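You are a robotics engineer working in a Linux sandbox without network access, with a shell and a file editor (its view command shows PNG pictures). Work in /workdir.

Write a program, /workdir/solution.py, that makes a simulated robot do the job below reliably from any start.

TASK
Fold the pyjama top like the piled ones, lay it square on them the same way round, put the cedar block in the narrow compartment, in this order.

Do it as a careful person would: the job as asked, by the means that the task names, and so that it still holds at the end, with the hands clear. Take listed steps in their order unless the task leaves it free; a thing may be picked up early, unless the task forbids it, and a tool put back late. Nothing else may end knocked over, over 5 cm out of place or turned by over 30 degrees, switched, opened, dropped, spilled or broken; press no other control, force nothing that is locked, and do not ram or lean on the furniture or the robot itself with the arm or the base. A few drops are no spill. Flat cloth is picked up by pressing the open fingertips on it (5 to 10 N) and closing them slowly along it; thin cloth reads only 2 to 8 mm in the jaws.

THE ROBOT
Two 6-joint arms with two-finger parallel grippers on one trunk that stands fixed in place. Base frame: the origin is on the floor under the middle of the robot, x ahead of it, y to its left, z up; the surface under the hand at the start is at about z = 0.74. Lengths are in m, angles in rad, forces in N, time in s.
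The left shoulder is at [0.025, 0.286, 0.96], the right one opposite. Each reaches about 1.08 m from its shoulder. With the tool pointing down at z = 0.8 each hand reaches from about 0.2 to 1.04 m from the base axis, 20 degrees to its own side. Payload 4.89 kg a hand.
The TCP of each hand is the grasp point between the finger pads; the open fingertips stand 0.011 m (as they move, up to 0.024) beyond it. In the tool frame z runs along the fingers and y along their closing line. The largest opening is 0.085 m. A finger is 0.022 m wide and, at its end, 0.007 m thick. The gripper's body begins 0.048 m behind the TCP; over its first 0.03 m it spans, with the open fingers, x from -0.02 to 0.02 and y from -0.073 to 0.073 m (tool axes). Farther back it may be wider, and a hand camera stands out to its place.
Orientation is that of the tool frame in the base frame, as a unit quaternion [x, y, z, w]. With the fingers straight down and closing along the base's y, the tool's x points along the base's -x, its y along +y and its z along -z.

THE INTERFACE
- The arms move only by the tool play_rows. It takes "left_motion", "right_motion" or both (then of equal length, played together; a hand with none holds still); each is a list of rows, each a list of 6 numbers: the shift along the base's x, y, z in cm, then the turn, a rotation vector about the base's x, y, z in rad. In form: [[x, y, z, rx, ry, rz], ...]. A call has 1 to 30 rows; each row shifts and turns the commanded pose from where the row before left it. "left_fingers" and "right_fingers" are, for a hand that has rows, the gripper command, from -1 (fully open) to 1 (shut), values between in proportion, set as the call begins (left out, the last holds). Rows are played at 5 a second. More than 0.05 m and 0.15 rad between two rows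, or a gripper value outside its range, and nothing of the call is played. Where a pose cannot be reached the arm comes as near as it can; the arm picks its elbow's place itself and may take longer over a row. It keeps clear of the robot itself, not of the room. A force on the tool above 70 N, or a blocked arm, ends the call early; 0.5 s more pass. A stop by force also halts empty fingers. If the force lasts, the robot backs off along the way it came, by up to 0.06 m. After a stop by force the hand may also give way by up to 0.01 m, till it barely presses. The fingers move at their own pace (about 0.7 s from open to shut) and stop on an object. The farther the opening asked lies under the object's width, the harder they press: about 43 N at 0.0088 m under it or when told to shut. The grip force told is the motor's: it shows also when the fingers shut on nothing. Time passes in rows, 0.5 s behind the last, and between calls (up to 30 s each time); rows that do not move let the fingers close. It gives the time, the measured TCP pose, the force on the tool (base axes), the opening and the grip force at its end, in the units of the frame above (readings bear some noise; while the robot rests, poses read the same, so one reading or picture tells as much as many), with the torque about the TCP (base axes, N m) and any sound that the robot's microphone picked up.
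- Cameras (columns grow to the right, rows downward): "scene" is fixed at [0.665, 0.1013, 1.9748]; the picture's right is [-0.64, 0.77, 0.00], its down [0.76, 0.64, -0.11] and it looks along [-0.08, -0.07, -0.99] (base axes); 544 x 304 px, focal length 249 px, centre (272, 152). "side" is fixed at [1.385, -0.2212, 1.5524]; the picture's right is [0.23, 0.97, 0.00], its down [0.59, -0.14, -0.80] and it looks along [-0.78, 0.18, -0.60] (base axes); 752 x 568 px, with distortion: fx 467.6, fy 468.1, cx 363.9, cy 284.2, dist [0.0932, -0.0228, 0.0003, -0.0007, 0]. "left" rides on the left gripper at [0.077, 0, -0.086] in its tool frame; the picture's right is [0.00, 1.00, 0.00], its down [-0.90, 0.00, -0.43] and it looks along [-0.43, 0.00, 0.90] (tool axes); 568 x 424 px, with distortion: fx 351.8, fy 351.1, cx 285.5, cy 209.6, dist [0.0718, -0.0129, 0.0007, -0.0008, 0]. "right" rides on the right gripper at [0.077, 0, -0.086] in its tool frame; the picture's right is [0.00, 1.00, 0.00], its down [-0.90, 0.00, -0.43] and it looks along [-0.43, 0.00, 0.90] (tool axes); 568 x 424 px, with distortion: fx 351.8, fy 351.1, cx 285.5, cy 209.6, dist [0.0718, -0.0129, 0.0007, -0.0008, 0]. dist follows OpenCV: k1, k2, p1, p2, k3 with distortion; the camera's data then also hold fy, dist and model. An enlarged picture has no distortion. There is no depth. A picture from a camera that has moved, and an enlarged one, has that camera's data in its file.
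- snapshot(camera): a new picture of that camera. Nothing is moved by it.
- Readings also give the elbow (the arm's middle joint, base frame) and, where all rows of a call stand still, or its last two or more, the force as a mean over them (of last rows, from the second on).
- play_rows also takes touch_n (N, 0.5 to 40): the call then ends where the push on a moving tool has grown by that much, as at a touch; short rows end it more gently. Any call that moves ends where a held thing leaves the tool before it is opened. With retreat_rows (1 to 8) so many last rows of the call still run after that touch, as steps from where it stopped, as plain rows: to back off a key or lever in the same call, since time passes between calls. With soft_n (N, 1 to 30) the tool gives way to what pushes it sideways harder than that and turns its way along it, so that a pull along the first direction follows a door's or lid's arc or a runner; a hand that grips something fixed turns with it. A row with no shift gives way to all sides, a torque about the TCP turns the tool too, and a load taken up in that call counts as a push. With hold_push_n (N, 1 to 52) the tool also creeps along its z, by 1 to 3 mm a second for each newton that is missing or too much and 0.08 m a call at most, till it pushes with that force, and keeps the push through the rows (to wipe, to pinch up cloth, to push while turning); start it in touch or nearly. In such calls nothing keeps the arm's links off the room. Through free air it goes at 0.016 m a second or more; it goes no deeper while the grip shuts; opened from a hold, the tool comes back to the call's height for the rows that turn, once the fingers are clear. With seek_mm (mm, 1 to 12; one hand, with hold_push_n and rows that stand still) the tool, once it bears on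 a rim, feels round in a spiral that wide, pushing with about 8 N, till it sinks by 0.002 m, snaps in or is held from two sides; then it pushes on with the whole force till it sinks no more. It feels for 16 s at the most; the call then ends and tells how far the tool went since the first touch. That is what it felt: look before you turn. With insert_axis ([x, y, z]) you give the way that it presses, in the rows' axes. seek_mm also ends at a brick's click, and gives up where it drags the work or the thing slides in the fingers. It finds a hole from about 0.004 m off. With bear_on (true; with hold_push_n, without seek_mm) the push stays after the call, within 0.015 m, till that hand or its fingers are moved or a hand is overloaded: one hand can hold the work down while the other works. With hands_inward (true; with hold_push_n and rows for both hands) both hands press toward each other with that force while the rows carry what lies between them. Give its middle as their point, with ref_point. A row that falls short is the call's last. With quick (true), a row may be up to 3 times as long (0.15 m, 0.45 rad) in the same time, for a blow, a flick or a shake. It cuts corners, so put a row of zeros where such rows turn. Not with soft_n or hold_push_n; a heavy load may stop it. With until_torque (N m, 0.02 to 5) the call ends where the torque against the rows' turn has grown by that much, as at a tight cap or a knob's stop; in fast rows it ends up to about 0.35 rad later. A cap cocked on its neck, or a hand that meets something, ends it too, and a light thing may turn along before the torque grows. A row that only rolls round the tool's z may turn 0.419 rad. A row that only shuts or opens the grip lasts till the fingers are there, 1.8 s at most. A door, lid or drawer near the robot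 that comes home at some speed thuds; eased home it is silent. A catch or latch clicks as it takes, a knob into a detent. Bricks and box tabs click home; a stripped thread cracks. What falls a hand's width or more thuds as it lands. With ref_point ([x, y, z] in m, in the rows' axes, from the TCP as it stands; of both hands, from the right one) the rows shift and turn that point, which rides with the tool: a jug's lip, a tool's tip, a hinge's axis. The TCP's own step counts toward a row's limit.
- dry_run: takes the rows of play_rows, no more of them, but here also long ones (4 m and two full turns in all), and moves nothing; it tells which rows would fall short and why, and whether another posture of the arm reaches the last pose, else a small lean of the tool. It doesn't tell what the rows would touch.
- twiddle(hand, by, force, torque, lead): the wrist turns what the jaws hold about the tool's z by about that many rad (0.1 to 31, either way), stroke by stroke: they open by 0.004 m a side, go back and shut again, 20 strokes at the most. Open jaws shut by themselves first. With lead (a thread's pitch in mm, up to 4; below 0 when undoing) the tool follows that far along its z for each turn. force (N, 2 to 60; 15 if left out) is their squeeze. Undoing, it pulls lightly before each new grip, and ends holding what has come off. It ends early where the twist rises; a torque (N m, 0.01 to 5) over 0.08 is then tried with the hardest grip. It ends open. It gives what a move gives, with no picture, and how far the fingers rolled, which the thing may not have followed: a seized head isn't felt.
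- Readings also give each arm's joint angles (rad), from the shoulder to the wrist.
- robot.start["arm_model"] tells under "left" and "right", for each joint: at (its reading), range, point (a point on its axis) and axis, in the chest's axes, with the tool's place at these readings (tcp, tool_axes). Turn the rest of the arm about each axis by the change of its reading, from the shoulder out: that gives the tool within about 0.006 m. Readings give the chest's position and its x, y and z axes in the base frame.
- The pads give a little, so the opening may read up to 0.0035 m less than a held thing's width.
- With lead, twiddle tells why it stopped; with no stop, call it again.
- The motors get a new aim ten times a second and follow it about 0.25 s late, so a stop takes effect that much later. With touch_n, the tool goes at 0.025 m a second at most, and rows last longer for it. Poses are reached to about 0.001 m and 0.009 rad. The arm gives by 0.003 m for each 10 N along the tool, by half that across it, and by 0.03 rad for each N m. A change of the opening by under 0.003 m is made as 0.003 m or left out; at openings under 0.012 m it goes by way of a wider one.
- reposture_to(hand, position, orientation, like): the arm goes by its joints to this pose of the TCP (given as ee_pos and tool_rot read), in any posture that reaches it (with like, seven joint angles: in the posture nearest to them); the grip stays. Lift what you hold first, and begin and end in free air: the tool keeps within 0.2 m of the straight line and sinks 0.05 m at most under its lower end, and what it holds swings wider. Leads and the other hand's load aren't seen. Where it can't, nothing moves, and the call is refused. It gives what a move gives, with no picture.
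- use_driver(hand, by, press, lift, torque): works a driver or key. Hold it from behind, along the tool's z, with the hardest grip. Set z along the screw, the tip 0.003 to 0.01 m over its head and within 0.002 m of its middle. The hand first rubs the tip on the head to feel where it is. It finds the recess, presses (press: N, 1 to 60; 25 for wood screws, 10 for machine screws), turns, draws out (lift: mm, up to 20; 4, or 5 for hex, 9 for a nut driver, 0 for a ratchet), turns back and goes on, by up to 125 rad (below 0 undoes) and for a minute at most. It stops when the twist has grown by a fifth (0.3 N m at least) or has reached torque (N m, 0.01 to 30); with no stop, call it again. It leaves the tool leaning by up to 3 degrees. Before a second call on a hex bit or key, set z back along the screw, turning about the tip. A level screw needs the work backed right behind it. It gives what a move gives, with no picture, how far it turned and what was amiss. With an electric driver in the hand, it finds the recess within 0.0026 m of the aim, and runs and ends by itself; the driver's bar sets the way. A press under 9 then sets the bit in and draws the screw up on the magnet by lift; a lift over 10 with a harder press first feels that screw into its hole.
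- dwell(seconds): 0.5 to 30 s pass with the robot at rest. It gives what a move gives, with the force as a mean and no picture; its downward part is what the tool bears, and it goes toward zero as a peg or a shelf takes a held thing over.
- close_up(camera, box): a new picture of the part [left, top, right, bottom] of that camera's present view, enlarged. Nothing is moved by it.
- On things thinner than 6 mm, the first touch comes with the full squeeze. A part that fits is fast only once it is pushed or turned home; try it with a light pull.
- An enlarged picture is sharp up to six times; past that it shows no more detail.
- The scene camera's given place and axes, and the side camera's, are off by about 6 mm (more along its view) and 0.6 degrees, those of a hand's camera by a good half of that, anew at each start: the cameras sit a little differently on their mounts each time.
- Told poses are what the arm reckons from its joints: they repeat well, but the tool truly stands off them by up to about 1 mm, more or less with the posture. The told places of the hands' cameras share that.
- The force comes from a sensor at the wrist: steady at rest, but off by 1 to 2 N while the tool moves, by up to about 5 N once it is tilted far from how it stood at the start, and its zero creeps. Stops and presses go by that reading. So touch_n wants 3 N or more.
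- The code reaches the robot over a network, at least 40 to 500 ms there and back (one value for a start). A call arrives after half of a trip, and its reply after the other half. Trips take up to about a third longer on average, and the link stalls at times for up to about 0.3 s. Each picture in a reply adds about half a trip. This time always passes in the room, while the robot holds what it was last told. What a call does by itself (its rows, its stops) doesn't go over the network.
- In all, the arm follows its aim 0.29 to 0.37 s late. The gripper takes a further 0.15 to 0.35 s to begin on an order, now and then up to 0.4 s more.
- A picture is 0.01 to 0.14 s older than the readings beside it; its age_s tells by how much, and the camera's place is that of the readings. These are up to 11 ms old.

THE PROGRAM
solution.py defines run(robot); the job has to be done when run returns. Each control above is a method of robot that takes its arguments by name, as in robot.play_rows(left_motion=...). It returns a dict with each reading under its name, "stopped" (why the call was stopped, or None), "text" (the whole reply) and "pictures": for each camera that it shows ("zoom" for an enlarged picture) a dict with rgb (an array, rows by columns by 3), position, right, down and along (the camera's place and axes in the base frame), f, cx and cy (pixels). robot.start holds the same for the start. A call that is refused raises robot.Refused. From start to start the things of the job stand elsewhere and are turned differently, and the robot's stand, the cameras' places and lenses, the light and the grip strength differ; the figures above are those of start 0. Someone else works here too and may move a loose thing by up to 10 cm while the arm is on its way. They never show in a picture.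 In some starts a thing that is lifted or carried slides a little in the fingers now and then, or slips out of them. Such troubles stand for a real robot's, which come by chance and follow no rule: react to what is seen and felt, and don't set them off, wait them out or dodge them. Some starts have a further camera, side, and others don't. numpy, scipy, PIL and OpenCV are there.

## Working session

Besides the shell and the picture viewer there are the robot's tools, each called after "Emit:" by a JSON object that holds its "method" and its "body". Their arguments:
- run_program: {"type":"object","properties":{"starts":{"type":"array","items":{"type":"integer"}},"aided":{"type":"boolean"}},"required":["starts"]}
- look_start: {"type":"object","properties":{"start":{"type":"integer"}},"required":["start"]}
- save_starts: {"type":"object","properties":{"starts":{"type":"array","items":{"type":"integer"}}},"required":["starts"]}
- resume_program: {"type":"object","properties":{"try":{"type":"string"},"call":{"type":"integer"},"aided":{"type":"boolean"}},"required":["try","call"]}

Start 0 reads:
time: 0.0
left_ee_pos: [0.5739, 0.1476, 1.0428]
left_tool_rot: [0.0, 1.0, 0.0, 0.0]
left_contact_force: [0.0, 0.0, 0.0]
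left_moment: [0.0, 0.0, 0.0]
left_grip_width: 0.0852
left_grasp_force: 0.1
left_joint angles: [0.255, 0.201, 0.0, 1.606, 1.806, 1.571, 0.255]
left_elbow: [0.14, 0.3919, 1.3761]
right_ee_pos: [0.5652, -0.3077, 1.0992]
right_tool_rot: [0.0, 1.0, 0.0, 0.0]
right_contact_force: [0.0, 0.0, 0.0]
right_moment: [0.0, 0.0, 0.0]
right_grip_width: 0.0852
right_grasp_force: 0.1
right_joint angles: [-0.044, 0.024, 0.0, 1.658, 1.682, 1.571, -0.042]
right_elbow: [0.071, -0.4132, 1.3851]
chest position: [-0.0001, -0.0001, 0.96]
chest axes: [[1.0, -0.0002, 0.0], [0.0002, 1.0, 0.0], [0.0, 0.0, 1.0]]
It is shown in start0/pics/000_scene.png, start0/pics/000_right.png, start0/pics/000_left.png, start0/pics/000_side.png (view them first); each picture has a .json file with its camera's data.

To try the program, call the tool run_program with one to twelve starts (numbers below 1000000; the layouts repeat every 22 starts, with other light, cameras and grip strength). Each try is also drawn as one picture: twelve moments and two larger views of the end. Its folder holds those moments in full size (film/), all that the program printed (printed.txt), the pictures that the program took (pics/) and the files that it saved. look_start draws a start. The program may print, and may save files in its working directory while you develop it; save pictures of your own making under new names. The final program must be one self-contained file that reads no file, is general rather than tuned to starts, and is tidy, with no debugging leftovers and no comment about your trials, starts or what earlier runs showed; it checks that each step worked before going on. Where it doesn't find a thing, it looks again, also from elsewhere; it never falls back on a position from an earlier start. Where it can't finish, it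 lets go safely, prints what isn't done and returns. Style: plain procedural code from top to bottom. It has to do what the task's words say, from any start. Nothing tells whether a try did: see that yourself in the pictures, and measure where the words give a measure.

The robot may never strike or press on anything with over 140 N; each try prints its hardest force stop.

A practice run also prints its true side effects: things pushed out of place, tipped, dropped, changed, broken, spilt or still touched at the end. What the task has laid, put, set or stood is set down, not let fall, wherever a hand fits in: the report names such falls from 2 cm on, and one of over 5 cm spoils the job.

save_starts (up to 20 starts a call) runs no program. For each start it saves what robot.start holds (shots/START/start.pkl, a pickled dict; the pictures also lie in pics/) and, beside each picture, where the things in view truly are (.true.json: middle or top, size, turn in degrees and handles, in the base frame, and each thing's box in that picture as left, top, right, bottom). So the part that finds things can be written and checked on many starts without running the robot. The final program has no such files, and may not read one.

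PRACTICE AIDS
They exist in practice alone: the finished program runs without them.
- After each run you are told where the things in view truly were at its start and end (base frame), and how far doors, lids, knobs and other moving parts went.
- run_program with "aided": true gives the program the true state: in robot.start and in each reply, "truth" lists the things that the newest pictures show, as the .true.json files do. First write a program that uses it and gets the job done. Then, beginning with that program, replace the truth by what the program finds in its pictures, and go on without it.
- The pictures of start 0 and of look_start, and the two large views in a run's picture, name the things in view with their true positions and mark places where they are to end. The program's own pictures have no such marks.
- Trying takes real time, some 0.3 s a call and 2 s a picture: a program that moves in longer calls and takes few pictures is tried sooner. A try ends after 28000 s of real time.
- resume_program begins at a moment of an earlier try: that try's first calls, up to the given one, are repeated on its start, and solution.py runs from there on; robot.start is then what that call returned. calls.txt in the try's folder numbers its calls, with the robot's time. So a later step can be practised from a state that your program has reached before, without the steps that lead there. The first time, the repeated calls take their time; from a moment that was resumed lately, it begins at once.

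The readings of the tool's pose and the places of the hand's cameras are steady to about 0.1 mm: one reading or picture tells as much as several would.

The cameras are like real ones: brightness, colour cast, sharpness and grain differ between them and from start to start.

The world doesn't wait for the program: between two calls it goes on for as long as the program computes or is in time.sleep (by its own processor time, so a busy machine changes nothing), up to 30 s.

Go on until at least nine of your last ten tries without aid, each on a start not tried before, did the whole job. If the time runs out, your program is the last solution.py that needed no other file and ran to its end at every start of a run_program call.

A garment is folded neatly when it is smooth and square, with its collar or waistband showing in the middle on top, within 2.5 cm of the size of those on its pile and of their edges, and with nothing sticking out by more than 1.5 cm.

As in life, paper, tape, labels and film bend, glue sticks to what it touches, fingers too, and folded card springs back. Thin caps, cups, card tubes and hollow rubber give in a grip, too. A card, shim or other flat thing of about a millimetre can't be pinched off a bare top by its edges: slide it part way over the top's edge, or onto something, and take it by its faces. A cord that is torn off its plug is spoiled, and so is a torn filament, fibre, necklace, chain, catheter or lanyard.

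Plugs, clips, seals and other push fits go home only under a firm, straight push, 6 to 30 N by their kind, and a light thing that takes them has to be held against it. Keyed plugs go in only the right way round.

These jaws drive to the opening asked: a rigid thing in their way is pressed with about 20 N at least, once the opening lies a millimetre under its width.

```bash
cd /workdir; ls -laR . | head -50; cat start0/pics/*.json; nproc; free -g; python3 -V; pip list 2>/dev/null
```

```text
.:
total 16
drwxr-xr-x  4 agent agent 4096 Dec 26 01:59 .
drwxr-xr-x 22 root  root  4096 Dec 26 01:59 ..
drwxr-xr-x  2 agent agent 4096 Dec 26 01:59 pics
drwxr-xr-x  3 agent agent 4096 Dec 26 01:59 start0

./pics:
total 8
drwxr-xr-x 2 agent agent 4096 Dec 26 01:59 .
drwxr-xr-x 4 agent agent 4096 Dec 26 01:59 ..

./start0:
total 12
drwxr-xr-x 3 agent agent 4096 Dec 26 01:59 .
drwxr-xr-x 4 agent agent 4096 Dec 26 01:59 ..
drwxr-xr-x 2 agent agent 4096 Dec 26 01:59 pics

./start0/pics:
total 1408
drwxr-xr-x 2 agent agent   4096 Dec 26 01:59 .
drwxr-xr-x 3 agent agent   4096 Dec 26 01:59 ..
-rw-r--r-- 1 agent agent    273 Jan  1  1970 000_left.json
-rw-r--r-- 1 agent agent 324771 Jan  1  1970 000_left.png
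-rw-r--r-- 1 agent agent    274 Jan  1  1970 000_right.json
-rw-r--r-- 1 agent agent 247484 Jan  1  1970 000_right.png
-rw-r--r-- 1 agent agent    195 Jan  1  1970 000_scene.json
-rw-r--r-- 1 agent agent 280581 Jan  1  1970 000_scene.png
-rw-r--r-- 1 agent agent    275 Jan  1  1970 000_side.json
-rw-r--r-- 1 agent agent 556095 Jan  1  1970 000_side.png
{"position": [0.4982, 0.1475, 1.1287], "right": [0.0019, 1.0, -0.0], "down": [0.9032, -0.0016, 0.4291], "along": [0.4291, -0.0008, -0.9032], "f": 351.8, "cx": 285.5, "cy": 209.6, "fy": 351.1, "dist": [0.0718, -0.0129, 0.0007, -0.0008, 0], "model": "radial", "age_s": 0.024}{"position": [0.489, -0.3069, 1.1853], "right": [0.0018, 1.0, 0.0009], "down": [0.9032, -0.002, 0.4293], "along": [0.4293, -0.0001, -0.9033], "f": 351.8, "cx": 285.5, "cy": 209.6, "fy": 351.1, "dist": [0.0718, -0.0129, 0.0007, -0.0008, 0], "model": "radial", "age_s": 0.029}{"position": [0.665, 0.1013, 1.9748], "right": [-0.644, 0.7651, 0.0], "down": [0.7605, 0.6401, -0.1096], "along": [-0.0838, -0.0706, -0.994], "f": 248.7, "cx": 272.0, "cy": 152.0, "age_s": 0.032}{"position": [1.385, -0.2212, 1.5524], "right": [0.2277, 0.9737, 0.0], "down": [0.5891, -0.1378, -0.7962], "along": [-0.7753, 0.1813, -0.605], "f": 467.6, "cx": 363.9, "cy": 284.2, "fy": 468.1, "dist": [0.0932, -0.0228, 0.0003, -0.0007, 0], "model": "radial", "age_s": 0.015}2
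               total        used        free      shared  buff/cache   available
Mem:               3           0           3           0           0           3
Swap:              0           0           0
Python 3.13.15
```

View /workdir/start0/pics/000_scene.png

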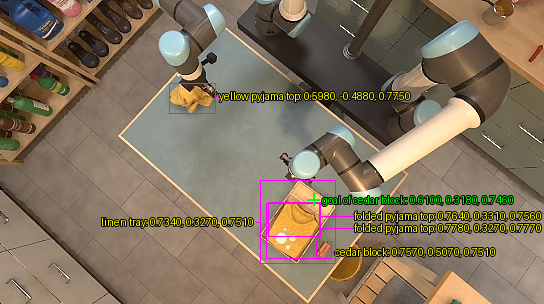

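View /workdir/start0/pics/000_side.png

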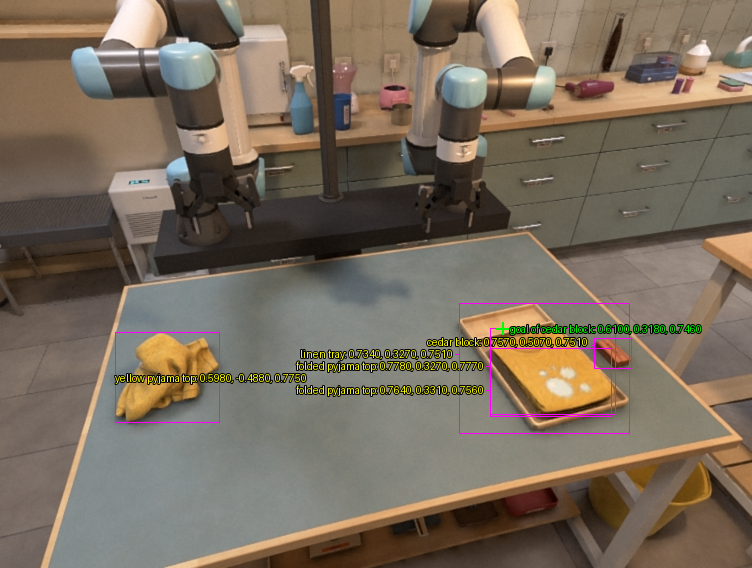

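View /workdir/start0/pics/000_left.png

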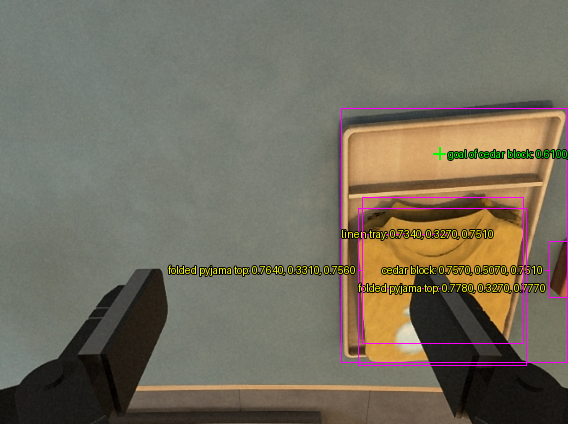

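View /workdir/start0/pics/000_right.png

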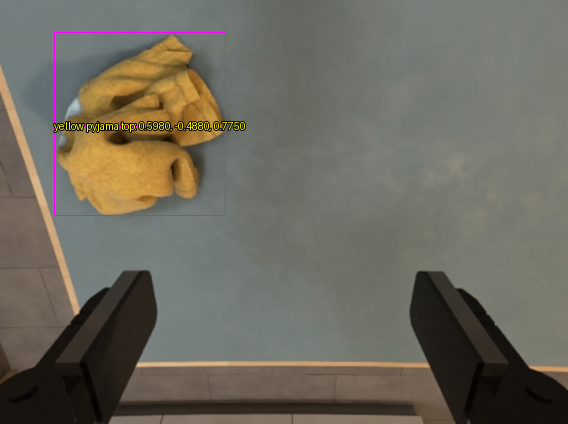

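Emit:
{"method": "save_starts", "body": {"starts": [0,1,2,3,4,5,6,7,8,9,10,11,12,13,14,15,16,17,18,19]}}

```text
shots/0: start.pkl, pics/000_scene.true.json, pics/000_right.true.json, pics/000_left.true.json, pics/000_side.true.json
shots/1: start.pkl, pics/000_scene.true.json, pics/000_right.true.json, pics/000_left.true.json, pics/000_side.true.json
shots/2: start.pkl, pics/000_scene.true.json, pics/000_right.true.json, pics/000_left.true.json, pics/000_side.true.json
shots/3: start.pkl, pics/000_scene.true.json, pics/000_right.true.json, pics/000_left.true.json, pics/000_side.true.json
shots/4: start.pkl, pics/000_scene.true.json, pics/000_right.true.json, pics/000_left.true.json, pics/000_side.true.json
shots/5: start.pkl, pics/000_scene.true.json, pics/000_right.true.json, pics/000_left.true.json, pics/000_side.true.json
shots/6: start.pkl, pics/000_scene.true.json, pics/000_right.true.json, pics/000_left.true.json, pics/000_side.true.json
shots/7: start.pkl, pics/000_scene.true.json, pics/000_right.true.json, pics/000_left.true.json, pics/000_side.true.json
shots/8: start.pkl, pics/000_scene.true.json, pics/000_right.true.json, pics/000_left.true.json, pics/000_side.true.json
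shots/9: start.pkl, pics/000_scene.true.json, pics/000_right.true.json, pics/000_left.true.json, pics/000_side.true.json
shots/10: start.pkl, pics/000_scene.true.json, pics/000_right.true.json, pics/000_left.true.json, pics/000_side.true.json
shots/11: start.pkl, pics/000_scene.true.json, pics/000_right.true.json, pics/000_left.true.json, pics/000_side.true.json
shots/12: start.pkl, pics/000_scene.true.json, pics/000_right.true.json, pics/000_left.true.json, pics/000_side.true.json
shots/13: start.pkl, pics/000_scene.true.json, pics/000_right.true.json, pics/000_left.true.json, pics/000_side.true.json
shots/14: start.pkl, pics/000_scene.true.json, pics/000_right.true.json, pics/000_left.true.json, pics/000_side.true.json
shots/15: start.pkl, pics/000_scene.true.json, pics/000_right.true.json, pics/000_left.true.json, pics/000_side.true.json
shots/16: start.pkl, pics/000_scene.true.json, pics/000_right.true.json, pics/000_left.true.json, pics/000_side.true.json
shots/17: start.pkl, pics/000_scene.true.json, pics/000_right.true.json, pics/000_left.true.json, pics/000_side.true.json
shots/18: start.pkl, pics/000_scene.true.json, pics/000_right.true.json, pics/000_left.true.json, pics/000_side.true.json
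shots/19: start.pkl, pics/000_scene.true.json, pics/000_right.true.json, pics/000_left.true.json, pics/000_side.true.json
```

```bash
cd /workdir; ls shots shots/0 shots/0/pics; cat shots/0/pics/*scene.true.json; python3 -c "
import numpy, scipy, cv2, PIL
print(numpy.__version__, scipy.__version__, cv2.__version__, PIL.__version__)"; which gcc g++ cc clang; python3 -c "help('modules')" 2>/dev/null | head -100
```

```text
shots:
0
1
10
11
12
13
14
15
16
17
18
19
2
3
4
5
6
7
8
9

shots/0:
pics
start.pkl

shots/0/pics:
000_left.json
000_left.png
000_left.true.json
000_right.json
000_right.png
000_right.true.json
000_scene.json
000_scene.png
000_scene.true.json
000_side.json
000_side.png
000_side.true.json
{"time_s": 0.0, "things": [{"name": "yellow pyjama top", "centre": [0.598, -0.488, 0.775], "corners": [[0.691, -0.556, 0.744], [0.584, -0.382, 0.748], [0.485, -0.434, 0.742], [0.551, -0.546, 0.749]], "top_z": 0.864, "own_corners": [[0.665, -0.516, 0.742], [0.611, -0.495, 0.741], [0.591, -0.39, 0.745], [0.635, -0.569, 0.741]], "lies_open": 0.18, "neck": [0.512, -0.435, 0.742], "box": [169, 83, 215, 113]}, {"name": "cedar block", "centre": [0.757, 0.507, 0.751], "size": [0.07, 0.038, 0.022], "yaw": -177.0, "tilt": 0, "foot_top_z": [0.74, 0.762], "box": [316, 241, 331, 258]}, {"name": "narrow compartment", "top": [0.61, 0.318, 0.746], "size": [0.2, 0.064], "yaw": 94.0}, {"name": "folded pyjama top", "centre": [0.778, 0.327, 0.777], "size": [0.189, 0.229, 0.021], "yaw": 95.0, "tilt": 0, "foot_top_z": [0.767, 0.788], "box": [266, 203, 319, 258]}, {"name": "linen tray", "centre": [0.734, 0.327, 0.751], "size": [0.22, 0.33, 0.022], "yaw": 94.0, "tilt": 0, "foot_top_z": [0.74, 0.762], "box": [260, 180, 335, 263]}, {"name": "folded pyjama top", "centre": [0.764, 0.331, 0.756], "size":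 [0.189, 0.229, 0.021], "yaw": 93.0, "tilt": 0, "foot_top_z": [0.744, 0.768], "box": [268, 202, 320, 236]}]}2.3.5 1.16.1 4.12.0 12.3.0

Please wait a moment while I gather a list of all available modules...

OpenGL              _stat               fcntl               readline
PIL                 _statistics         filecmp             reprlib
__future__          _string             fileinput           resource
__hello__           _strptime           fnmatch             rlcompleter
__phello__          _struct             fractions           robot_link
_abc                _suggestions        fsspec              runpy
_aix_support        _symtable           ftplib              sched
_android_support    _sysconfig          functools           scipy
_apple_support      _sysconfigdata__linux_x86_64-linux-gnu gc                  secrets
_ast                _testbuffer         genericpath         select
_asyncio            _testcapi           getopt              selectors
_bisect             _testclinic         getpass             shelve
_blake2             _testclinic_limited gettext             shlex
_bz2                _testexternalinspection glfw                shutil
_codecs             _testimportmultiple glob                signal
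_codecs_cn          _testinternalcapi   graphlib            site
_codecs_hk          _testlimitedcapi    grp                 smtplib
_codecs_iso2022     _testmultiphase     gzip                socket
_codecs_jp          _testsinglephase    hashlib             socketserver
_codecs_kr          _thread             heapq               sqlite3
_codecs_tw          _threading_local    hmac                sre_compile
_collections        _tokenize           html                sre_constants
_collections_abc    _tracemalloc        http                sre_parse
_colorize           _typing             idlelib             ssl
_compat_pickle      _uuid               imaplib             stat
_compression        _warnings           importlib           statistics
_contextvars        _weakref            importlib_resources string
_csv                _weakrefset         inspect             stringprep
_ctypes             _xxtestfuzz         io                  struct
_ctypes_test        _zoneinfo           ipaddress           subprocess
_curses             abc                 itertools           symtable
_curses_panel       absl                json                sys
_datetime           antigravity         keyword             sysconfig
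_dbm                argparse            linecache           syslog
_decimal            array               locale              tabnanny
_elementtree        ast                 logging             tarfile
_functools          asyncio             lzma                tempfile
_gdbm               atexit              mailbox             termios
_hashlib            base64              marshal             test
_heapq              bdb                 math                textwrap
_imp                binascii            mimetypes           this
_interpchannels     bisect              mmap                threading
_interpqueues       builtins            modulefinder        time
_interpreters       bz2                 mujoco              timeit
_io                 cProfile            multiprocessing     tkinter
_ios_support        calendar            netrc               token
_json               cmath               ntpath              tokenize
_locale             cmd                 nturl2path          tomllib
_lsprof             code                numbers             trace
_lzma               codecs              numpy               traceback
_markupbase         codeop              opcode              tracemalloc
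_md5                collections         operator            tty
_multibytecodec     colorsys            optparse            turtle
_multiprocessing    compileall          os                  turtledemo
_opcode             concurrent          pathlib             types
_opcode_metadata    configparser        pdb                 typing
_operator           contextlib          pickle              typing_extensions
_osx_support        contextvars         pickletools         unicodedata
_pickle             copy                pkgutil             unittest
_posixshmem         copyreg             platform            urllib
_posixsubprocess    csv                 plistlib            uuid
_py_abc             ctypes              poplib              venv
_pydatetime         curses              posix               warnings
_pydecimal          cv2                 posixpath           wave
_pyio               dataclasses         pprint              weakref
_pylong             datetime            profile             webbrowser
_pyrepl             dbm                 pstats              wsgiref
_queue              decimal             pty                 xml
_random             difflib             pwd                 xmlrpc
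_sha1               dis                 py_compile          xxlimited
_sha2               doctest             pyclbr              xxlimited_35
_sha3               email               pydoc               xxsubtype
_signal             encodings           pydoc_data          zipapp
_sitebuiltins       ensurepip           pyexpat             zipfile
_socket             enum                queue               zipimport
_sqlite3            errno               quopri              zipp
_sre                etils               random              zlib
_ssl                faulthandler        re                  zoneinfo

Enter any module name to get more help.  Or, type "modules spam" to search
for modules whose name or summary contain the string "spam".
which: no gcc in (/usr/local/sbin:/usr/local/bin:/usr/sbin:/usr/bin:/sbin:/bin)
which: no g++ in (/usr/local/sbin:/usr/local/bin:/usr/sbin:/usr/bin:/sbin:/bin)
which: no cc in (/usr/local/sbin:/usr/local/bin:/usr/sbin:/usr/bin:/sbin:/bin)
which: no clang in (/usr/local/sbin:/usr/local/bin:/usr/sbin:/usr/bin:/sbin:/bin)
```

```bash
cd /workdir; cat > /tmp/ov.py <<'E'
import pickle, json, numpy as np, cv2, glob
ims=[]; ims2=[]
for s in range(20):
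    d=pickle.load(open(f'shots/{s}/start.pkl','rb'))
    if s==0: 
        print(d.keys()); print(d['text']); print(d['arm_model'])
        for k,v in d['pictures'].items(): print(k, {a:(b if a!='rgb' else b.shape) for a,b in v.items()})
    t=json.load(open(f'shots/{s}/pics/000_scene.true.json'))
    print(s, {k:v['rgb'].shape for k,v in d['pictures'].items()}, d['pictures']['scene']['position'], d['pictures']['scene']['f'])
    for th in t['things']:
        print('    ', {k:v for k,v in th.items() if k not in('box','corners','own_corners')})
    im=cv2.resize(d['pictures']['scene']['rgb'][:,:,::-1],(544,304)).copy(); cv2.putText(im,str(s),(5,25),0,1,(0,0,255),2); ims.append(im)
cv2.imwrite('/tmp/sc.png',np.vstack([np.hstack(ims[i:i+3]) for i in range(0,12,3)]))
ims.append(ims[0]*0)
cv2.imwrite('/tmp/sc2.png',np.vstack([np.hstack(ims[i:i+3]) for i in range(12,21,3)]))
E
python3 /tmp/ov.py
```

```text
dict_keys(['stopped', 'text', 'time', 'left_ee_pos', 'left_tool_rot', 'left_contact_force', 'left_moment', 'left_grip_width', 'left_grasp_force', 'left_joint angles', 'left_elbow', 'right_ee_pos', 'right_tool_rot', 'right_contact_force', 'right_moment', 'right_grip_width', 'right_grasp_force', 'right_joint angles', 'right_elbow', 'chest position', 'chest axes', 'pictures', 'arm_model'])
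time: 0.0
left_ee_pos: [0.5739, 0.1476, 1.0428]
left_tool_rot: [0.0, 1.0, 0.0, 0.0]
left_contact_force: [0.0, 0.0, 0.0]
left_moment: [0.0, 0.0, 0.0]
left_grip_width: 0.0852
left_grasp_force: 0.1
left_joint angles: [0.255, 0.201, 0.0, 1.606, 1.806, 1.571, 0.255]
left_elbow: [0.14, 0.3919, 1.3761]
right_ee_pos: [0.5652, -0.3077, 1.0992]
right_tool_rot: [0.0, 1.0, 0.0, 0.0]
right_contact_force: [0.0, 0.0, 0.0]
right_moment: [0.0, 0.0, 0.0]
right_grip_width: 0.0852
right_grasp_force: 0.1
right_joint angles: [-0.044, 0.024, 0.0, 1.658, 1.682, 1.571, -0.042]
right_elbow: [0.071, -0.4132, 1.3851]
chest position: [-0.0001, -0.0001, 0.96]
chest axes: [[1.0, -0.0002, 0.0], [0.0002, 1.0, 0.0], [0.0, 0.0, 1.0]]
{'left': {'at': [0.25447, 0.20054, 0.0, 1.60605, 1.80659, 1.5701, 0.25429], 'range': [[-2.96706, 2.96706], [-1.65806, 1.95477], [0.0, 0.0], [0.03491, 2.86234], [-1.15192, 4.76475], [-2.96706, 2.96706], [-3.05433, 3.05433]], 'point': [[0.06, 0.42, 0.0], [0.0253, 0.2864, 0.0], [0.0253, 0.2864, 0.0], [0.1402, 0.3919, 0.4165], [0.5091, 0.2959, 0.3249], [0.4771, 0.173, 0.3249], [0.5738, 0.1478, 0.2248]], 'axis': [[0.0, 0.0, -1.0], [0.2518, 0.9678, 0.0], [0.0, 0.0, 0.0], [0.2518, 0.9678, 0.0], [-0.2518, -0.9678, 0.0], [0.9678, -0.2518, -0.0002], [0.0004, 0.0007, 1.0]], 'slides': [False, False, False, False, False, False, False], 'tcp': [0.5738, 0.1477, 0.0828], 'tool_axes': [[-1.0, 0.0002, 0.0004], [0.0002, 1.0, -0.0007], [-0.0004, -0.0007, -1.0]]}, 'right': {'at': [-0.04311, 0.02461, 0.0, 1.65771, 1.68232, 1.5708, -0.04259], 'range': [[-2.96706, 2.96706], [-1.65806, 1.95477], [0.0, 0.0], [0.03491, 2.86234], [-1.15192, 4.76475], [-2.96706, 2.96706], [-3.05433, 3.05433]], 'point': [[0.06, -0.42, 0.0], [0.0659, -0.2821, 0.0], [0.0659, -0.2821, 0.0], [0.0708, -0.4135, 0.4249], [0.46,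 -0.4302, 0.3812], [0.4654, -0.3033, 0.3812], [0.5653, -0.3076, 0.2812]], 'axis': [[0.0, 0.0, 1.0], [0.043, 0.9991, 0.0], [0.0, 0.0, 0.0], [0.043, 0.9991, 0.0], [-0.043, -0.9991, 0.0], [-0.9991, 0.043, 0.0002], [-0.0002, 0.0, -1.0]], 'slides': [False, False, False, False, False, False, False], 'tcp': [0.5653, -0.3076, 0.1391], 'tool_axes': [[-1.0, 0.0004, 0.0002], [0.0004, 1.0, 0.0], [-0.0002, 0.0, -1.0]]}}
scene {'position': array([0.665 , 0.1013, 1.9748]), 'right': array([-0.644 ,  0.7651,  0.    ]), 'down': array([ 0.7605,  0.6401, -0.1096]), 'along': array([-0.0838, -0.0706, -0.994 ]), 'f': 248.7, 'cx': 272.0, 'cy': 152.0, 'age_s': 0.032, 'rgb': (304, 544, 3)}
right {'position': array([ 0.489 , -0.3069,  1.1853]), 'right': array([1.8e-03, 1.0e+00, 9.0e-04]), 'down': array([ 0.9032, -0.002 ,  0.4293]), 'along': array([ 4.293e-01, -1.000e-04, -9.033e-01]), 'f': 351.8, 'cx': 285.5, 'cy': 209.6, 'fy': 351.1, 'dist': array([ 0.0718, -0.0129,  0.0007, -0.0008,  0.    ]), 'model': 'radial', 'age_s': 0.029, 'rgb': (424, 568, 3)}
left {'position': array([0.4982, 0.1475, 1.1287]), 'right': array([ 0.0019,  1.    , -0.    ]), 'down': array([ 0.9032, -0.0016,  0.4291]), 'along': array([ 4.291e-01, -8.000e-04, -9.032e-01]), 'f': 351.8, 'cx': 285.5, 'cy': 209.6, 'fy': 351.1, 'dist': array([ 0.0718, -0.0129,  0.0007, -0.0008,  0.    ]), 'model': 'radial', 'age_s': 0.024, 'rgb': (424, 568, 3)}
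side {'position': array([ 1.385 , -0.2212,  1.5524]), 'right': array([0.2277, 0.9737, 0.    ]), 'down': array([ 0.5891, -0.1378, -0.7962]), 'along': array([-0.7753,  0.1813, -0.605 ]), 'f': 467.6, 'cx': 363.9, 'cy': 284.2, 'fy': 468.1, 'dist': array([ 0.0932, -0.0228,  0.0003, -0.0007,  0.    ]), 'model': 'radial', 'age_s': 0.015, 'rgb': (568, 752, 3)}
0 {'scene': (304, 544, 3), 'right': (424, 568, 3), 'left': (424, 568, 3), 'side': (568, 752, 3)} [0.665  0.1013 1.9748] 248.7
     {'name': 'yellow pyjama top', 'centre': [0.598, -0.488, 0.775], 'top_z': 0.864, 'lies_open': 0.18, 'neck': [0.512, -0.435, 0.742]}
     {'name': 'cedar block', 'centre': [0.757, 0.507, 0.751], 'size': [0.07, 0.038, 0.022], 'yaw': -177.0, 'tilt': 0, 'foot_top_z': [0.74, 0.762]}
     {'name': 'narrow compartment', 'top': [0.61, 0.318, 0.746], 'size': [0.2, 0.064], 'yaw': 94.0}
     {'name': 'folded pyjama top', 'centre': [0.778, 0.327, 0.777], 'size': [0.189, 0.229, 0.021], 'yaw': 95.0, 'tilt': 0, 'foot_top_z': [0.767, 0.788]}
     {'name': 'linen tray', 'centre': [0.734, 0.327, 0.751], 'size': [0.22, 0.33, 0.022], 'yaw': 94.0, 'tilt': 0, 'foot_top_z': [0.74, 0.762]}
     {'name': 'folded pyjama top', 'centre': [0.764, 0.331, 0.756], 'size': [0.189, 0.229, 0.021], 'yaw': 93.0, 'tilt': 0, 'foot_top_z': [0.744, 0.768]}
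1 {'scene': (304, 544, 3), 'right': (424, 568, 3), 'left': (424, 568, 3), 'side': (568, 752, 3)} [ 0.6341 -0.1467  1.9889] 310.3
     {'name': 'yellow pyjama top', 'centre': [0.632, -0.548, 0.775], 'top_z': 0.864, 'lies_open': 0.19, 'neck': [0.532, -0.538, 0.742]}
     {'name': 'cedar block', 'centre': [0.78, 0.496, 0.751], 'size': [0.07, 0.038, 0.022], 'yaw': -72.0, 'tilt': 0, 'foot_top_z': [0.74, 0.762]}
     {'name': 'narrow compartment', 'top': [0.707, 0.287, 0.746], 'size': [0.2, 0.064], 'yaw': 87.0}
2 {'scene': (304, 544, 3), 'right': (424, 568, 3), 'left': (424, 568, 3), 'side': (568, 752, 3)} [ 0.8386 -0.2115  1.9841] 347.9
     {'name': 'yellow pyjama top', 'centre': [0.629, -0.488, 0.775], 'top_z': 0.864, 'lies_open': 0.18, 'neck': [0.529, -0.49, 0.742]}
     {'name': 'cedar block', 'centre': [0.869, 0.548, 0.751], 'size': [0.07, 0.038, 0.022], 'yaw': -152.0, 'tilt': 0, 'foot_top_z': [0.74, 0.762]}
     {'name': 'narrow compartment', 'top': [0.649, 0.321, 0.746], 'size': [0.2, 0.064], 'yaw': 96.0}
     {'name': 'folded pyjama top', 'centre': [0.817, 0.337, 0.777], 'size': [0.189, 0.229, 0.021], 'yaw': 98.0, 'tilt': 0, 'foot_top_z': [0.767, 0.788]}
     {'name': 'linen tray', 'centre': [0.773, 0.335, 0.751], 'size': [0.22, 0.33, 0.022], 'yaw': 96.0, 'tilt': 0, 'foot_top_z': [0.74, 0.762]}
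     {'name': 'folded pyjama top', 'centre': [0.804, 0.339, 0.756], 'size': [0.189, 0.229, 0.021], 'yaw': 95.0, 'tilt': 0, 'foot_top_z': [0.744, 0.768]}
3 {'scene': (304, 544, 3), 'right': (424, 568, 3), 'left': (424, 568, 3), 'side': (568, 752, 3)} [ 0.8978 -0.1064  1.9395] 342.7
     {'name': 'yellow pyjama top', 'centre': [0.624, -0.555, 0.775], 'top_z': 0.864, 'lies_open': 0.19, 'neck': [0.531, -0.517, 0.742]}
     {'name': 'cedar block', 'centre': [0.718, 0.519, 0.751], 'size': [0.07, 0.038, 0.022], 'yaw': 102.0, 'tilt': 0, 'foot_top_z': [0.74, 0.762]}
     {'name': 'narrow compartment', 'top': [0.603, 0.305, 0.746], 'size': [0.2, 0.064], 'yaw': 84.0}
     {'name': 'folded pyjama top', 'centre': [0.77, 0.286, 0.777], 'size': [0.189, 0.229, 0.021], 'yaw': 86.0, 'tilt': 0, 'foot_top_z': [0.767, 0.788]}
     {'name': 'linen tray', 'centre': [0.727, 0.293, 0.751], 'size': [0.22, 0.33, 0.022], 'yaw': 84.0, 'tilt': 0, 'foot_top_z': [0.74, 0.762]}
     {'name': 'folded pyjama top', 'centre': [0.76, 0.299, 0.756], 'size': [0.189, 0.229, 0.021], 'yaw': 83.0, 'tilt': 0, 'foot_top_z': [0.744, 0.768]}
4 {'scene': (304, 544, 3), 'right': (424, 568, 3), 'left': (424, 568, 3), 'side': (568, 752, 3)} [ 0.7448 -0.217   1.9718] 294.5
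     {'name': 'yellow pyjama top', 'centre': [0.768, 0.512, 0.775], 'top_z': 0.864, 'lies_open': 0.19, 'neck': [0.868, 0.495, 0.742]}
     {'name': 'cedar block', 'centre': [0.575, -0.606, 0.751], 'size': [0.07, 0.038, 0.022], 'yaw': -8.0, 'tilt': 0, 'foot_top_z': [0.74, 0.762]}
     {'name': 'narrow compartment', 'top': [0.672, -0.396, 0.746], 'size': [0.2, 0.064], 'yaw': -95.0}
     {'name': 'folded pyjama top', 'centre': [0.504, -0.378, 0.777], 'size': [0.189, 0.229, 0.021], 'yaw': -94.0, 'tilt': 0, 'foot_top_z': [0.767, 0.788]}
     {'name': 'folded pyjama top', 'centre': [0.514, -0.39, 0.756], 'size': [0.189, 0.229, 0.021], 'yaw': -96.0, 'tilt': 0, 'foot_top_z': [0.744, 0.768]}
     {'name': 'linen tray', 'centre': [0.548, -0.385, 0.751], 'size': [0.22, 0.33, 0.022], 'yaw': -95.0, 'tilt': 0, 'foot_top_z': [0.74, 0.762]}
5 {'scene': (304, 544, 3), 'right': (424, 568, 3), 'left': (424, 568, 3), 'side': (568, 752, 3)} [ 0.8215 -0.0437  1.9861] 383.5
     {'name': 'yellow pyjama top', 'centre': [0.535, -0.409, 0.775], 'top_z': 0.864, 'lies_open': 0.18, 'neck': [0.438, -0.383, 0.742]}
     {'name': 'cedar block', 'centre': [0.768, 0.628, 0.751], 'size': [0.07, 0.038, 0.022], 'yaw': 125.0, 'tilt': 0, 'foot_top_z': [0.74, 0.762]}
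     {'name': 'narrow compartment', 'top': [0.641, 0.433, 0.746], 'size': [0.2, 0.064], 'yaw': 93.0}
     {'name': 'folded pyjama top', 'centre': [0.809, 0.438, 0.777], 'size': [0.189, 0.229, 0.021], 'yaw': 94.0, 'tilt': 0, 'foot_top_z': [0.767, 0.788]}
     {'name': 'linen tray', 'centre': [0.766, 0.439, 0.751], 'size': [0.22, 0.33, 0.022], 'yaw': 93.0, 'tilt': 0, 'foot_top_z': [0.74, 0.762]}
     {'name': 'folded pyjama top', 'centre': [0.796, 0.443, 0.756], 'size': [0.189, 0.229, 0.021], 'yaw': 92.0, 'tilt': 0, 'foot_top_z': [0.744, 0.768]}
6 {'scene': (304, 544, 3), 'right': (424, 568, 3), 'left': (424, 568, 3), 'side': (568, 752, 3)} [ 0.73   -0.1573  1.9992] 265.2
     {'name': 'yellow pyjama top', 'centre': [0.663, -0.431, 0.775], 'top_z': 0.864, 'lies_open': 0.19, 'neck': [0.563, -0.413, 0.742]}
     {'name': 'cedar block', 'centre': [0.879, 0.585, 0.751], 'size': [0.07, 0.038, 0.022], 'yaw': -122.0, 'tilt': 0, 'foot_top_z': [0.74, 0.762]}
     {'name': 'narrow compartment', 'top': [0.746, 0.394, 0.746], 'size': [0.2, 0.064], 'yaw': 84.0}
     {'name': 'linen tray', 'centre': [0.87, 0.382, 0.751], 'size': [0.22, 0.33, 0.022], 'yaw': 84.0, 'tilt': 0, 'foot_top_z': [0.74, 0.762]}
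     {'name': 'folded pyjama top', 'centre': [0.913, 0.374, 0.777], 'size': [0.189, 0.229, 0.021], 'yaw': 86.0, 'tilt': 0, 'foot_top_z': [0.767, 0.788]}
7 {'scene': (304, 544, 3), 'right': (424, 568, 3), 'left': (424, 568, 3), 'side': (568, 752, 3)} [0.8836 0.2311 1.9373] 234.4
     {'name': 'yellow pyjama top', 'centre': [0.623, -0.557, 0.775], 'top_z': 0.864, 'lies_open': 0.19, 'neck': [0.524, -0.535, 0.742]}
     {'name': 'cedar block', 'centre': [0.82, 0.496, 0.751], 'size': [0.07, 0.038, 0.022], 'yaw': 116.0, 'tilt': 0, 'foot_top_z': [0.74, 0.762]}
     {'name': 'narrow compartment', 'top': [0.606, 0.286, 0.746], 'size': [0.2, 0.064], 'yaw': 91.0}
     {'name': 'linen tray', 'centre': [0.73, 0.287, 0.751], 'size': [0.22, 0.33, 0.022], 'yaw': 91.0, 'tilt': 0, 'foot_top_z': [0.74, 0.762]}
     {'name': 'folded pyjama top', 'centre': [0.774, 0.285, 0.777], 'size': [0.189, 0.229, 0.021], 'yaw': 92.0, 'tilt': 0, 'foot_top_z': [0.767, 0.788]}
     {'name': 'folded pyjama top', 'centre': [0.763, 0.291, 0.756], 'size': [0.189, 0.229, 0.021], 'yaw': 89.0, 'tilt': 0, 'foot_top_z': [0.744, 0.768]}
8 {'scene': (304, 544, 3), 'right': (424, 568, 3), 'left': (424, 568, 3), 'side': (568, 752, 3)} [ 0.6497 -0.0756  2.3395] 417.6
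     {'name': 'yellow pyjama top', 'centre': [0.651, 0.547, 0.775], 'top_z': 0.864, 'lies_open': 0.19, 'neck': [0.751, 0.563, 0.742]}
     {'name': 'cedar block', 'centre': [0.471, -0.505, 0.751], 'size': [0.07, 0.038, 0.022], 'yaw': -152.0, 'tilt': 0, 'foot_top_z': [0.74, 0.762]}
     {'name': 'narrow compartment', 'top': [0.569, -0.292, 0.746], 'size': [0.2, 0.064], 'yaw': -90.0}
     {'name': 'folded pyjama top', 'centre': [0.401, -0.289, 0.777], 'size': [0.189, 0.229, 0.021], 'yaw': -89.0, 'tilt': 0, 'foot_top_z': [0.767, 0.788]}
     {'name': 'linen tray', 'centre': [0.445, -0.292, 0.751], 'size': [0.22, 0.33, 0.022], 'yaw': -90.0, 'tilt': 0, 'foot_top_z': [0.74, 0.762]}
     {'name': 'folded pyjama top', 'centre': [0.412, -0.297, 0.756], 'size': [0.189, 0.229, 0.021], 'yaw': -91.0, 'tilt': 0, 'foot_top_z': [0.744, 0.768]}
9 {'scene': (304, 544, 3), 'right': (424, 568, 3), 'left': (424, 568, 3), 'side': (568, 752, 3)} [ 0.7965 -0.0202  1.9439] 369.4
     {'name': 'yellow pyjama top', 'centre': [0.616, -0.599, 0.775], 'top_z': 0.864, 'lies_open': 0.19, 'neck': [0.516, -0.592, 0.742]}
     {'name': 'cedar block', 'centre': [0.721, 0.424, 0.751], 'size': [0.07, 0.038, 0.022], 'yaw': 148.0, 'tilt': 0, 'foot_top_z': [0.74, 0.762]}
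     {'name': 'narrow compartment', 'top': [0.616, 0.248, 0.746], 'size': [0.2, 0.064], 'yaw': 86.0}
     {'name': 'linen tray', 'centre': [0.74, 0.239, 0.751], 'size': [0.22, 0.33, 0.022], 'yaw': 86.0, 'tilt': 0, 'foot_top_z': [0.74, 0.762]}
     {'name': 'folded pyjama top', 'centre': [0.783, 0.233, 0.777], 'size': [0.189, 0.229, 0.021], 'yaw': 87.0, 'tilt': 0, 'foot_top_z': [0.767, 0.788]}
     {'name': 'folded pyjama top', 'centre': [0.773, 0.244, 0.756], 'size': [0.189, 0.229, 0.021], 'yaw': 85.0, 'tilt': 0, 'foot_top_z': [0.744, 0.768]}
10 {'scene': (304, 544, 3), 'right': (424, 568, 3), 'left': (424, 568, 3), 'side': (568, 752, 3)} [ 1.0088 -0.0905  1.9296] 345.1
     {'name': 'yellow pyjama top', 'centre': [0.638, -0.537, 0.775], 'top_z': 0.864, 'lies_open': 0.19, 'neck': [0.538, -0.531, 0.742]}
     {'name': 'cedar block', 'centre': [0.813, 0.502, 0.751], 'size': [0.07, 0.038, 0.022], 'yaw': -141.0, 'tilt': 0, 'foot_top_z': [0.74, 0.762]}
     {'name': 'narrow compartment', 'top': [0.736, 0.284, 0.746], 'size': [0.2, 0.064], 'yaw': 93.0}
11 {'scene': (304, 544, 3), 'right': (424, 568, 3), 'left': (424, 568, 3), 'side': (568, 752, 3)} [0.6112 0.1538 1.986 ] 254.1
     {'name': 'yellow pyjama top', 'centre': [0.676, 0.383, 0.775], 'top_z': 0.864, 'lies_open': 0.19, 'neck': [0.771, 0.351, 0.742]}
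     {'name': 'cedar block', 'centre': [0.413, -0.663, 0.751], 'size': [0.07, 0.038, 0.022], 'yaw': 157.0, 'tilt': 0, 'foot_top_z': [0.74, 0.762]}
     {'name': 'narrow compartment', 'top': [0.555, -0.489, 0.746], 'size': [0.2, 0.064], 'yaw': -94.0}
12 {'scene': (304, 544, 3), 'right': (424, 568, 3), 'left': (424, 568, 3), 'side': (568, 752, 3)} [ 0.8757 -0.1588  1.93  ] 352.0
     {'name': 'yellow pyjama top', 'centre': [0.513, -0.531, 0.775], 'top_z': 0.864, 'lies_open': 0.19, 'neck': [0.413, -0.535, 0.742]}
     {'name': 'cedar block', 'centre': [0.753, 0.514, 0.751], 'size': [0.07, 0.038, 0.022], 'yaw': -87.0, 'tilt': 0, 'foot_top_z': [0.74, 0.762]}
     {'name': 'narrow compartment', 'top': [0.595, 0.343, 0.746], 'size': [0.2, 0.064], 'yaw': 89.0}
     {'name': 'folded pyjama top', 'centre': [0.764, 0.336, 0.777], 'size': [0.189, 0.229, 0.021], 'yaw': 90.0, 'tilt': 0, 'foot_top_z': [0.767, 0.788]}
     {'name': 'linen tray', 'centre': [0.72, 0.34, 0.751], 'size': [0.22, 0.33, 0.022], 'yaw': 89.0, 'tilt': 0, 'foot_top_z': [0.74, 0.762]}
     {'name': 'folded pyjama top', 'centre': [0.753, 0.345, 0.756], 'size': [0.189, 0.229, 0.021], 'yaw': 87.0, 'tilt': 0, 'foot_top_z': [0.744, 0.768]}
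13 {'scene': (304, 544, 3), 'right': (424, 568, 3), 'left': (424, 568, 3), 'side': (568, 752, 3)} [ 1.1498 -0.0579  2.2636] 417.6
     {'name': 'yellow pyjama top', 'centre': [0.676, -0.509, 0.775], 'top_z': 0.864, 'lies_open': 0.19, 'neck': [0.575, -0.507, 0.742]}
     {'name': 'cedar block', 'centre': [0.855, 0.533, 0.751], 'size': [0.07, 0.038, 0.022], 'yaw': 10.0, 'tilt': 0, 'foot_top_z': [0.74, 0.762]}
     {'name': 'narrow compartment', 'top': [0.694, 0.347, 0.746], 'size': [0.2, 0.064], 'yaw': 87.0}
14 {'scene': (304, 544, 3), 'right': (424, 568, 3), 'left': (424, 568, 3), 'side': (568, 752, 3)} [0.9441 0.2915 1.9375] 227.4
     {'name': 'yellow pyjama top', 'centre': [0.682, -0.467, 0.775], 'top_z': 0.864, 'lies_open': 0.19, 'neck': [0.583, -0.489, 0.742]}
     {'name': 'cedar block', 'centre': [0.909, 0.545, 0.751], 'size': [0.07, 0.038, 0.022], 'yaw': -159.0, 'tilt': 0, 'foot_top_z': [0.74, 0.762]}
     {'name': 'narrow compartment', 'top': [0.732, 0.378, 0.746], 'size': [0.2, 0.064], 'yaw': 90.0}
     {'name': 'linen tray', 'centre': [0.856, 0.378, 0.751], 'size': [0.22, 0.33, 0.022], 'yaw': 90.0, 'tilt': 0, 'foot_top_z': [0.74, 0.762]}
     {'name': 'folded pyjama top', 'centre': [0.9, 0.375, 0.777], 'size': [0.189, 0.229, 0.021], 'yaw': 91.0, 'tilt': 0, 'foot_top_z': [0.767, 0.788]}
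15 {'scene': (304, 544, 3), 'right': (424, 568, 3), 'left': (424, 568, 3), 'side': (568, 752, 3)} [0.8451 0.134  1.9806] 220.3
     {'name': 'yellow pyjama top', 'centre': [0.724, -0.495, 0.775], 'top_z': 0.864, 'lies_open': 0.19, 'neck': [0.639, -0.441, 0.742]}
     {'name': 'cedar block', 'centre': [0.904, 0.518, 0.751], 'size': [0.07, 0.038, 0.022], 'yaw': -70.0, 'tilt': 0, 'foot_top_z': [0.74, 0.762]}
     {'name': 'narrow compartment', 'top': [0.774, 0.329, 0.746], 'size': [0.2, 0.064], 'yaw': 94.0}
     {'name': 'linen tray', 'centre': [0.898, 0.337, 0.751], 'size': [0.22, 0.33, 0.022], 'yaw': 94.0, 'tilt': 0, 'foot_top_z': [0.74, 0.762]}
16 {'scene': (304, 544, 3), 'right': (424, 568, 3), 'left': (424, 568, 3), 'side': (568, 752, 3)} [0.9449 0.0829 2.2799] 417.6
     {'name': 'yellow pyjama top', 'centre': [0.691, 0.517, 0.775], 'top_z': 0.864, 'lies_open': 0.19, 'neck': [0.791, 0.533, 0.742]}
     {'name': 'cedar block', 'centre': [0.451, -0.559, 0.751], 'size': [0.07, 0.038, 0.022], 'yaw': 67.0, 'tilt': 0, 'foot_top_z': [0.74, 0.762]}
     {'name': 'narrow compartment', 'top': [0.647, -0.331, 0.746], 'size': [0.2, 0.064], 'yaw': -86.0}
     {'name': 'folded pyjama top', 'centre': [0.479, -0.34, 0.777], 'size': [0.189, 0.229, 0.021], 'yaw': -85.0, 'tilt': 0, 'foot_top_z': [0.767, 0.788]}
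     {'name': 'folded pyjama top', 'centre': [0.492, -0.343, 0.756], 'size': [0.189, 0.229, 0.021], 'yaw': -87.0, 'tilt': 0, 'foot_top_z': [0.744, 0.768]}
     {'name': 'linen tray', 'centre': [0.523, -0.34, 0.751], 'size': [0.22, 0.33, 0.022], 'yaw': -86.0, 'tilt': 0, 'foot_top_z': [0.74, 0.762]}
17 {'scene': (304, 544, 3), 'right': (424, 568, 3), 'left': (424, 568, 3), 'side': (568, 752, 3)} [0.664  0.4246 1.9267] 225.3
     {'name': 'yellow pyjama top', 'centre': [0.574, -0.513, 0.775], 'top_z': 0.864, 'lies_open': 0.18, 'neck': [0.474, -0.525, 0.742]}
     {'name': 'cedar block', 'centre': [0.836, 0.532, 0.751], 'size': [0.07, 0.038, 0.022], 'yaw': 65.0, 'tilt': 0, 'foot_top_z': [0.74, 0.762]}
     {'name': 'narrow compartment', 'top': [0.691, 0.341, 0.746], 'size': [0.2, 0.064], 'yaw': 88.0}
     {'name': 'folded pyjama top', 'centre': [0.859, 0.332, 0.777], 'size': [0.189, 0.229, 0.021], 'yaw': 90.0, 'tilt': 0, 'foot_top_z': [0.767, 0.788]}
     {'name': 'linen tray', 'centre': [0.815, 0.337, 0.751], 'size': [0.22, 0.33, 0.022], 'yaw': 88.0, 'tilt': 0, 'foot_top_z': [0.74, 0.762]}
     {'name': 'folded pyjama top', 'centre': [0.848, 0.341, 0.756], 'size': [0.189, 0.229, 0.021], 'yaw': 87.0, 'tilt': 0, 'foot_top_z': [0.744, 0.768]}
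18 {'scene': (304, 544, 3), 'right': (424, 568, 3), 'left': (424, 568, 3), 'side': (568, 752, 3)} [0.5886 0.0607 1.9983] 273.2
     {'name': 'yellow pyjama top', 'centre': [0.693, 0.375, 0.775], 'top_z': 0.864, 'lies_open': 0.19, 'neck': [0.782, 0.328, 0.742]}
     {'name': 'cedar block', 'centre': [0.48, -0.673, 0.751], 'size': [0.07, 0.038, 0.022], 'yaw': -16.0, 'tilt': 0, 'foot_top_z': [0.74, 0.762]}
     {'name': 'narrow compartment', 'top': [0.565, -0.49, 0.746], 'size': [0.2, 0.064], 'yaw': -91.0}
     {'name': 'folded pyjama top', 'centre': [0.397, -0.484, 0.777], 'size': [0.189, 0.229, 0.021], 'yaw': -90.0, 'tilt': 0, 'foot_top_z': [0.767, 0.788]}
     {'name': 'folded pyjama top', 'centre': [0.407, -0.492, 0.756], 'size': [0.189, 0.229, 0.021], 'yaw': -92.0, 'tilt': 0, 'foot_top_z': [0.744, 0.768]}
     {'name': 'linen tray', 'centre': [0.441, -0.488, 0.751], 'size': [0.22, 0.33, 0.022], 'yaw': -91.0, 'tilt': 0, 'foot_top_z': [0.74, 0.762]}
19 {'scene': (304, 544, 3), 'right': (424, 568, 3), 'left': (424, 568, 3), 'side': (568, 752, 3)} [0.9717 0.0673 1.9412] 360.7
     {'name': 'yellow pyjama top', 'centre': [0.913, 0.532, 0.775], 'top_z': 0.864, 'lies_open': 0.19, 'neck': [1.013, 0.525, 0.742]}
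     {'name': 'cedar block', 'centre': [0.708, -0.509, 0.751], 'size': [0.07, 0.038, 0.022], 'yaw': 178.0, 'tilt': 0, 'foot_top_z': [0.74, 0.762]}
     {'name': 'narrow compartment', 'top': [0.805, -0.319, 0.746], 'size': [0.2, 0.064], 'yaw': -86.0}
     {'name': 'folded pyjama top', 'centre': [0.637, -0.329, 0.777], 'size': [0.189, 0.229, 0.021], 'yaw': -84.0, 'tilt': 0, 'foot_top_z': [0.767, 0.788]}
     {'name': 'folded pyjama top', 'centre': [0.651, -0.333, 0.756], 'size': [0.189, 0.229, 0.021], 'yaw': -87.0, 'tilt': 0, 'foot_top_z': [0.744, 0.768]}
     {'name': 'linen tray', 'centre': [0.681, -0.329, 0.751], 'size': [0.22, 0.33, 0.022], 'yaw': -86.0, 'tilt': 0, 'foot_top_z': [0.74, 0.762]}
```

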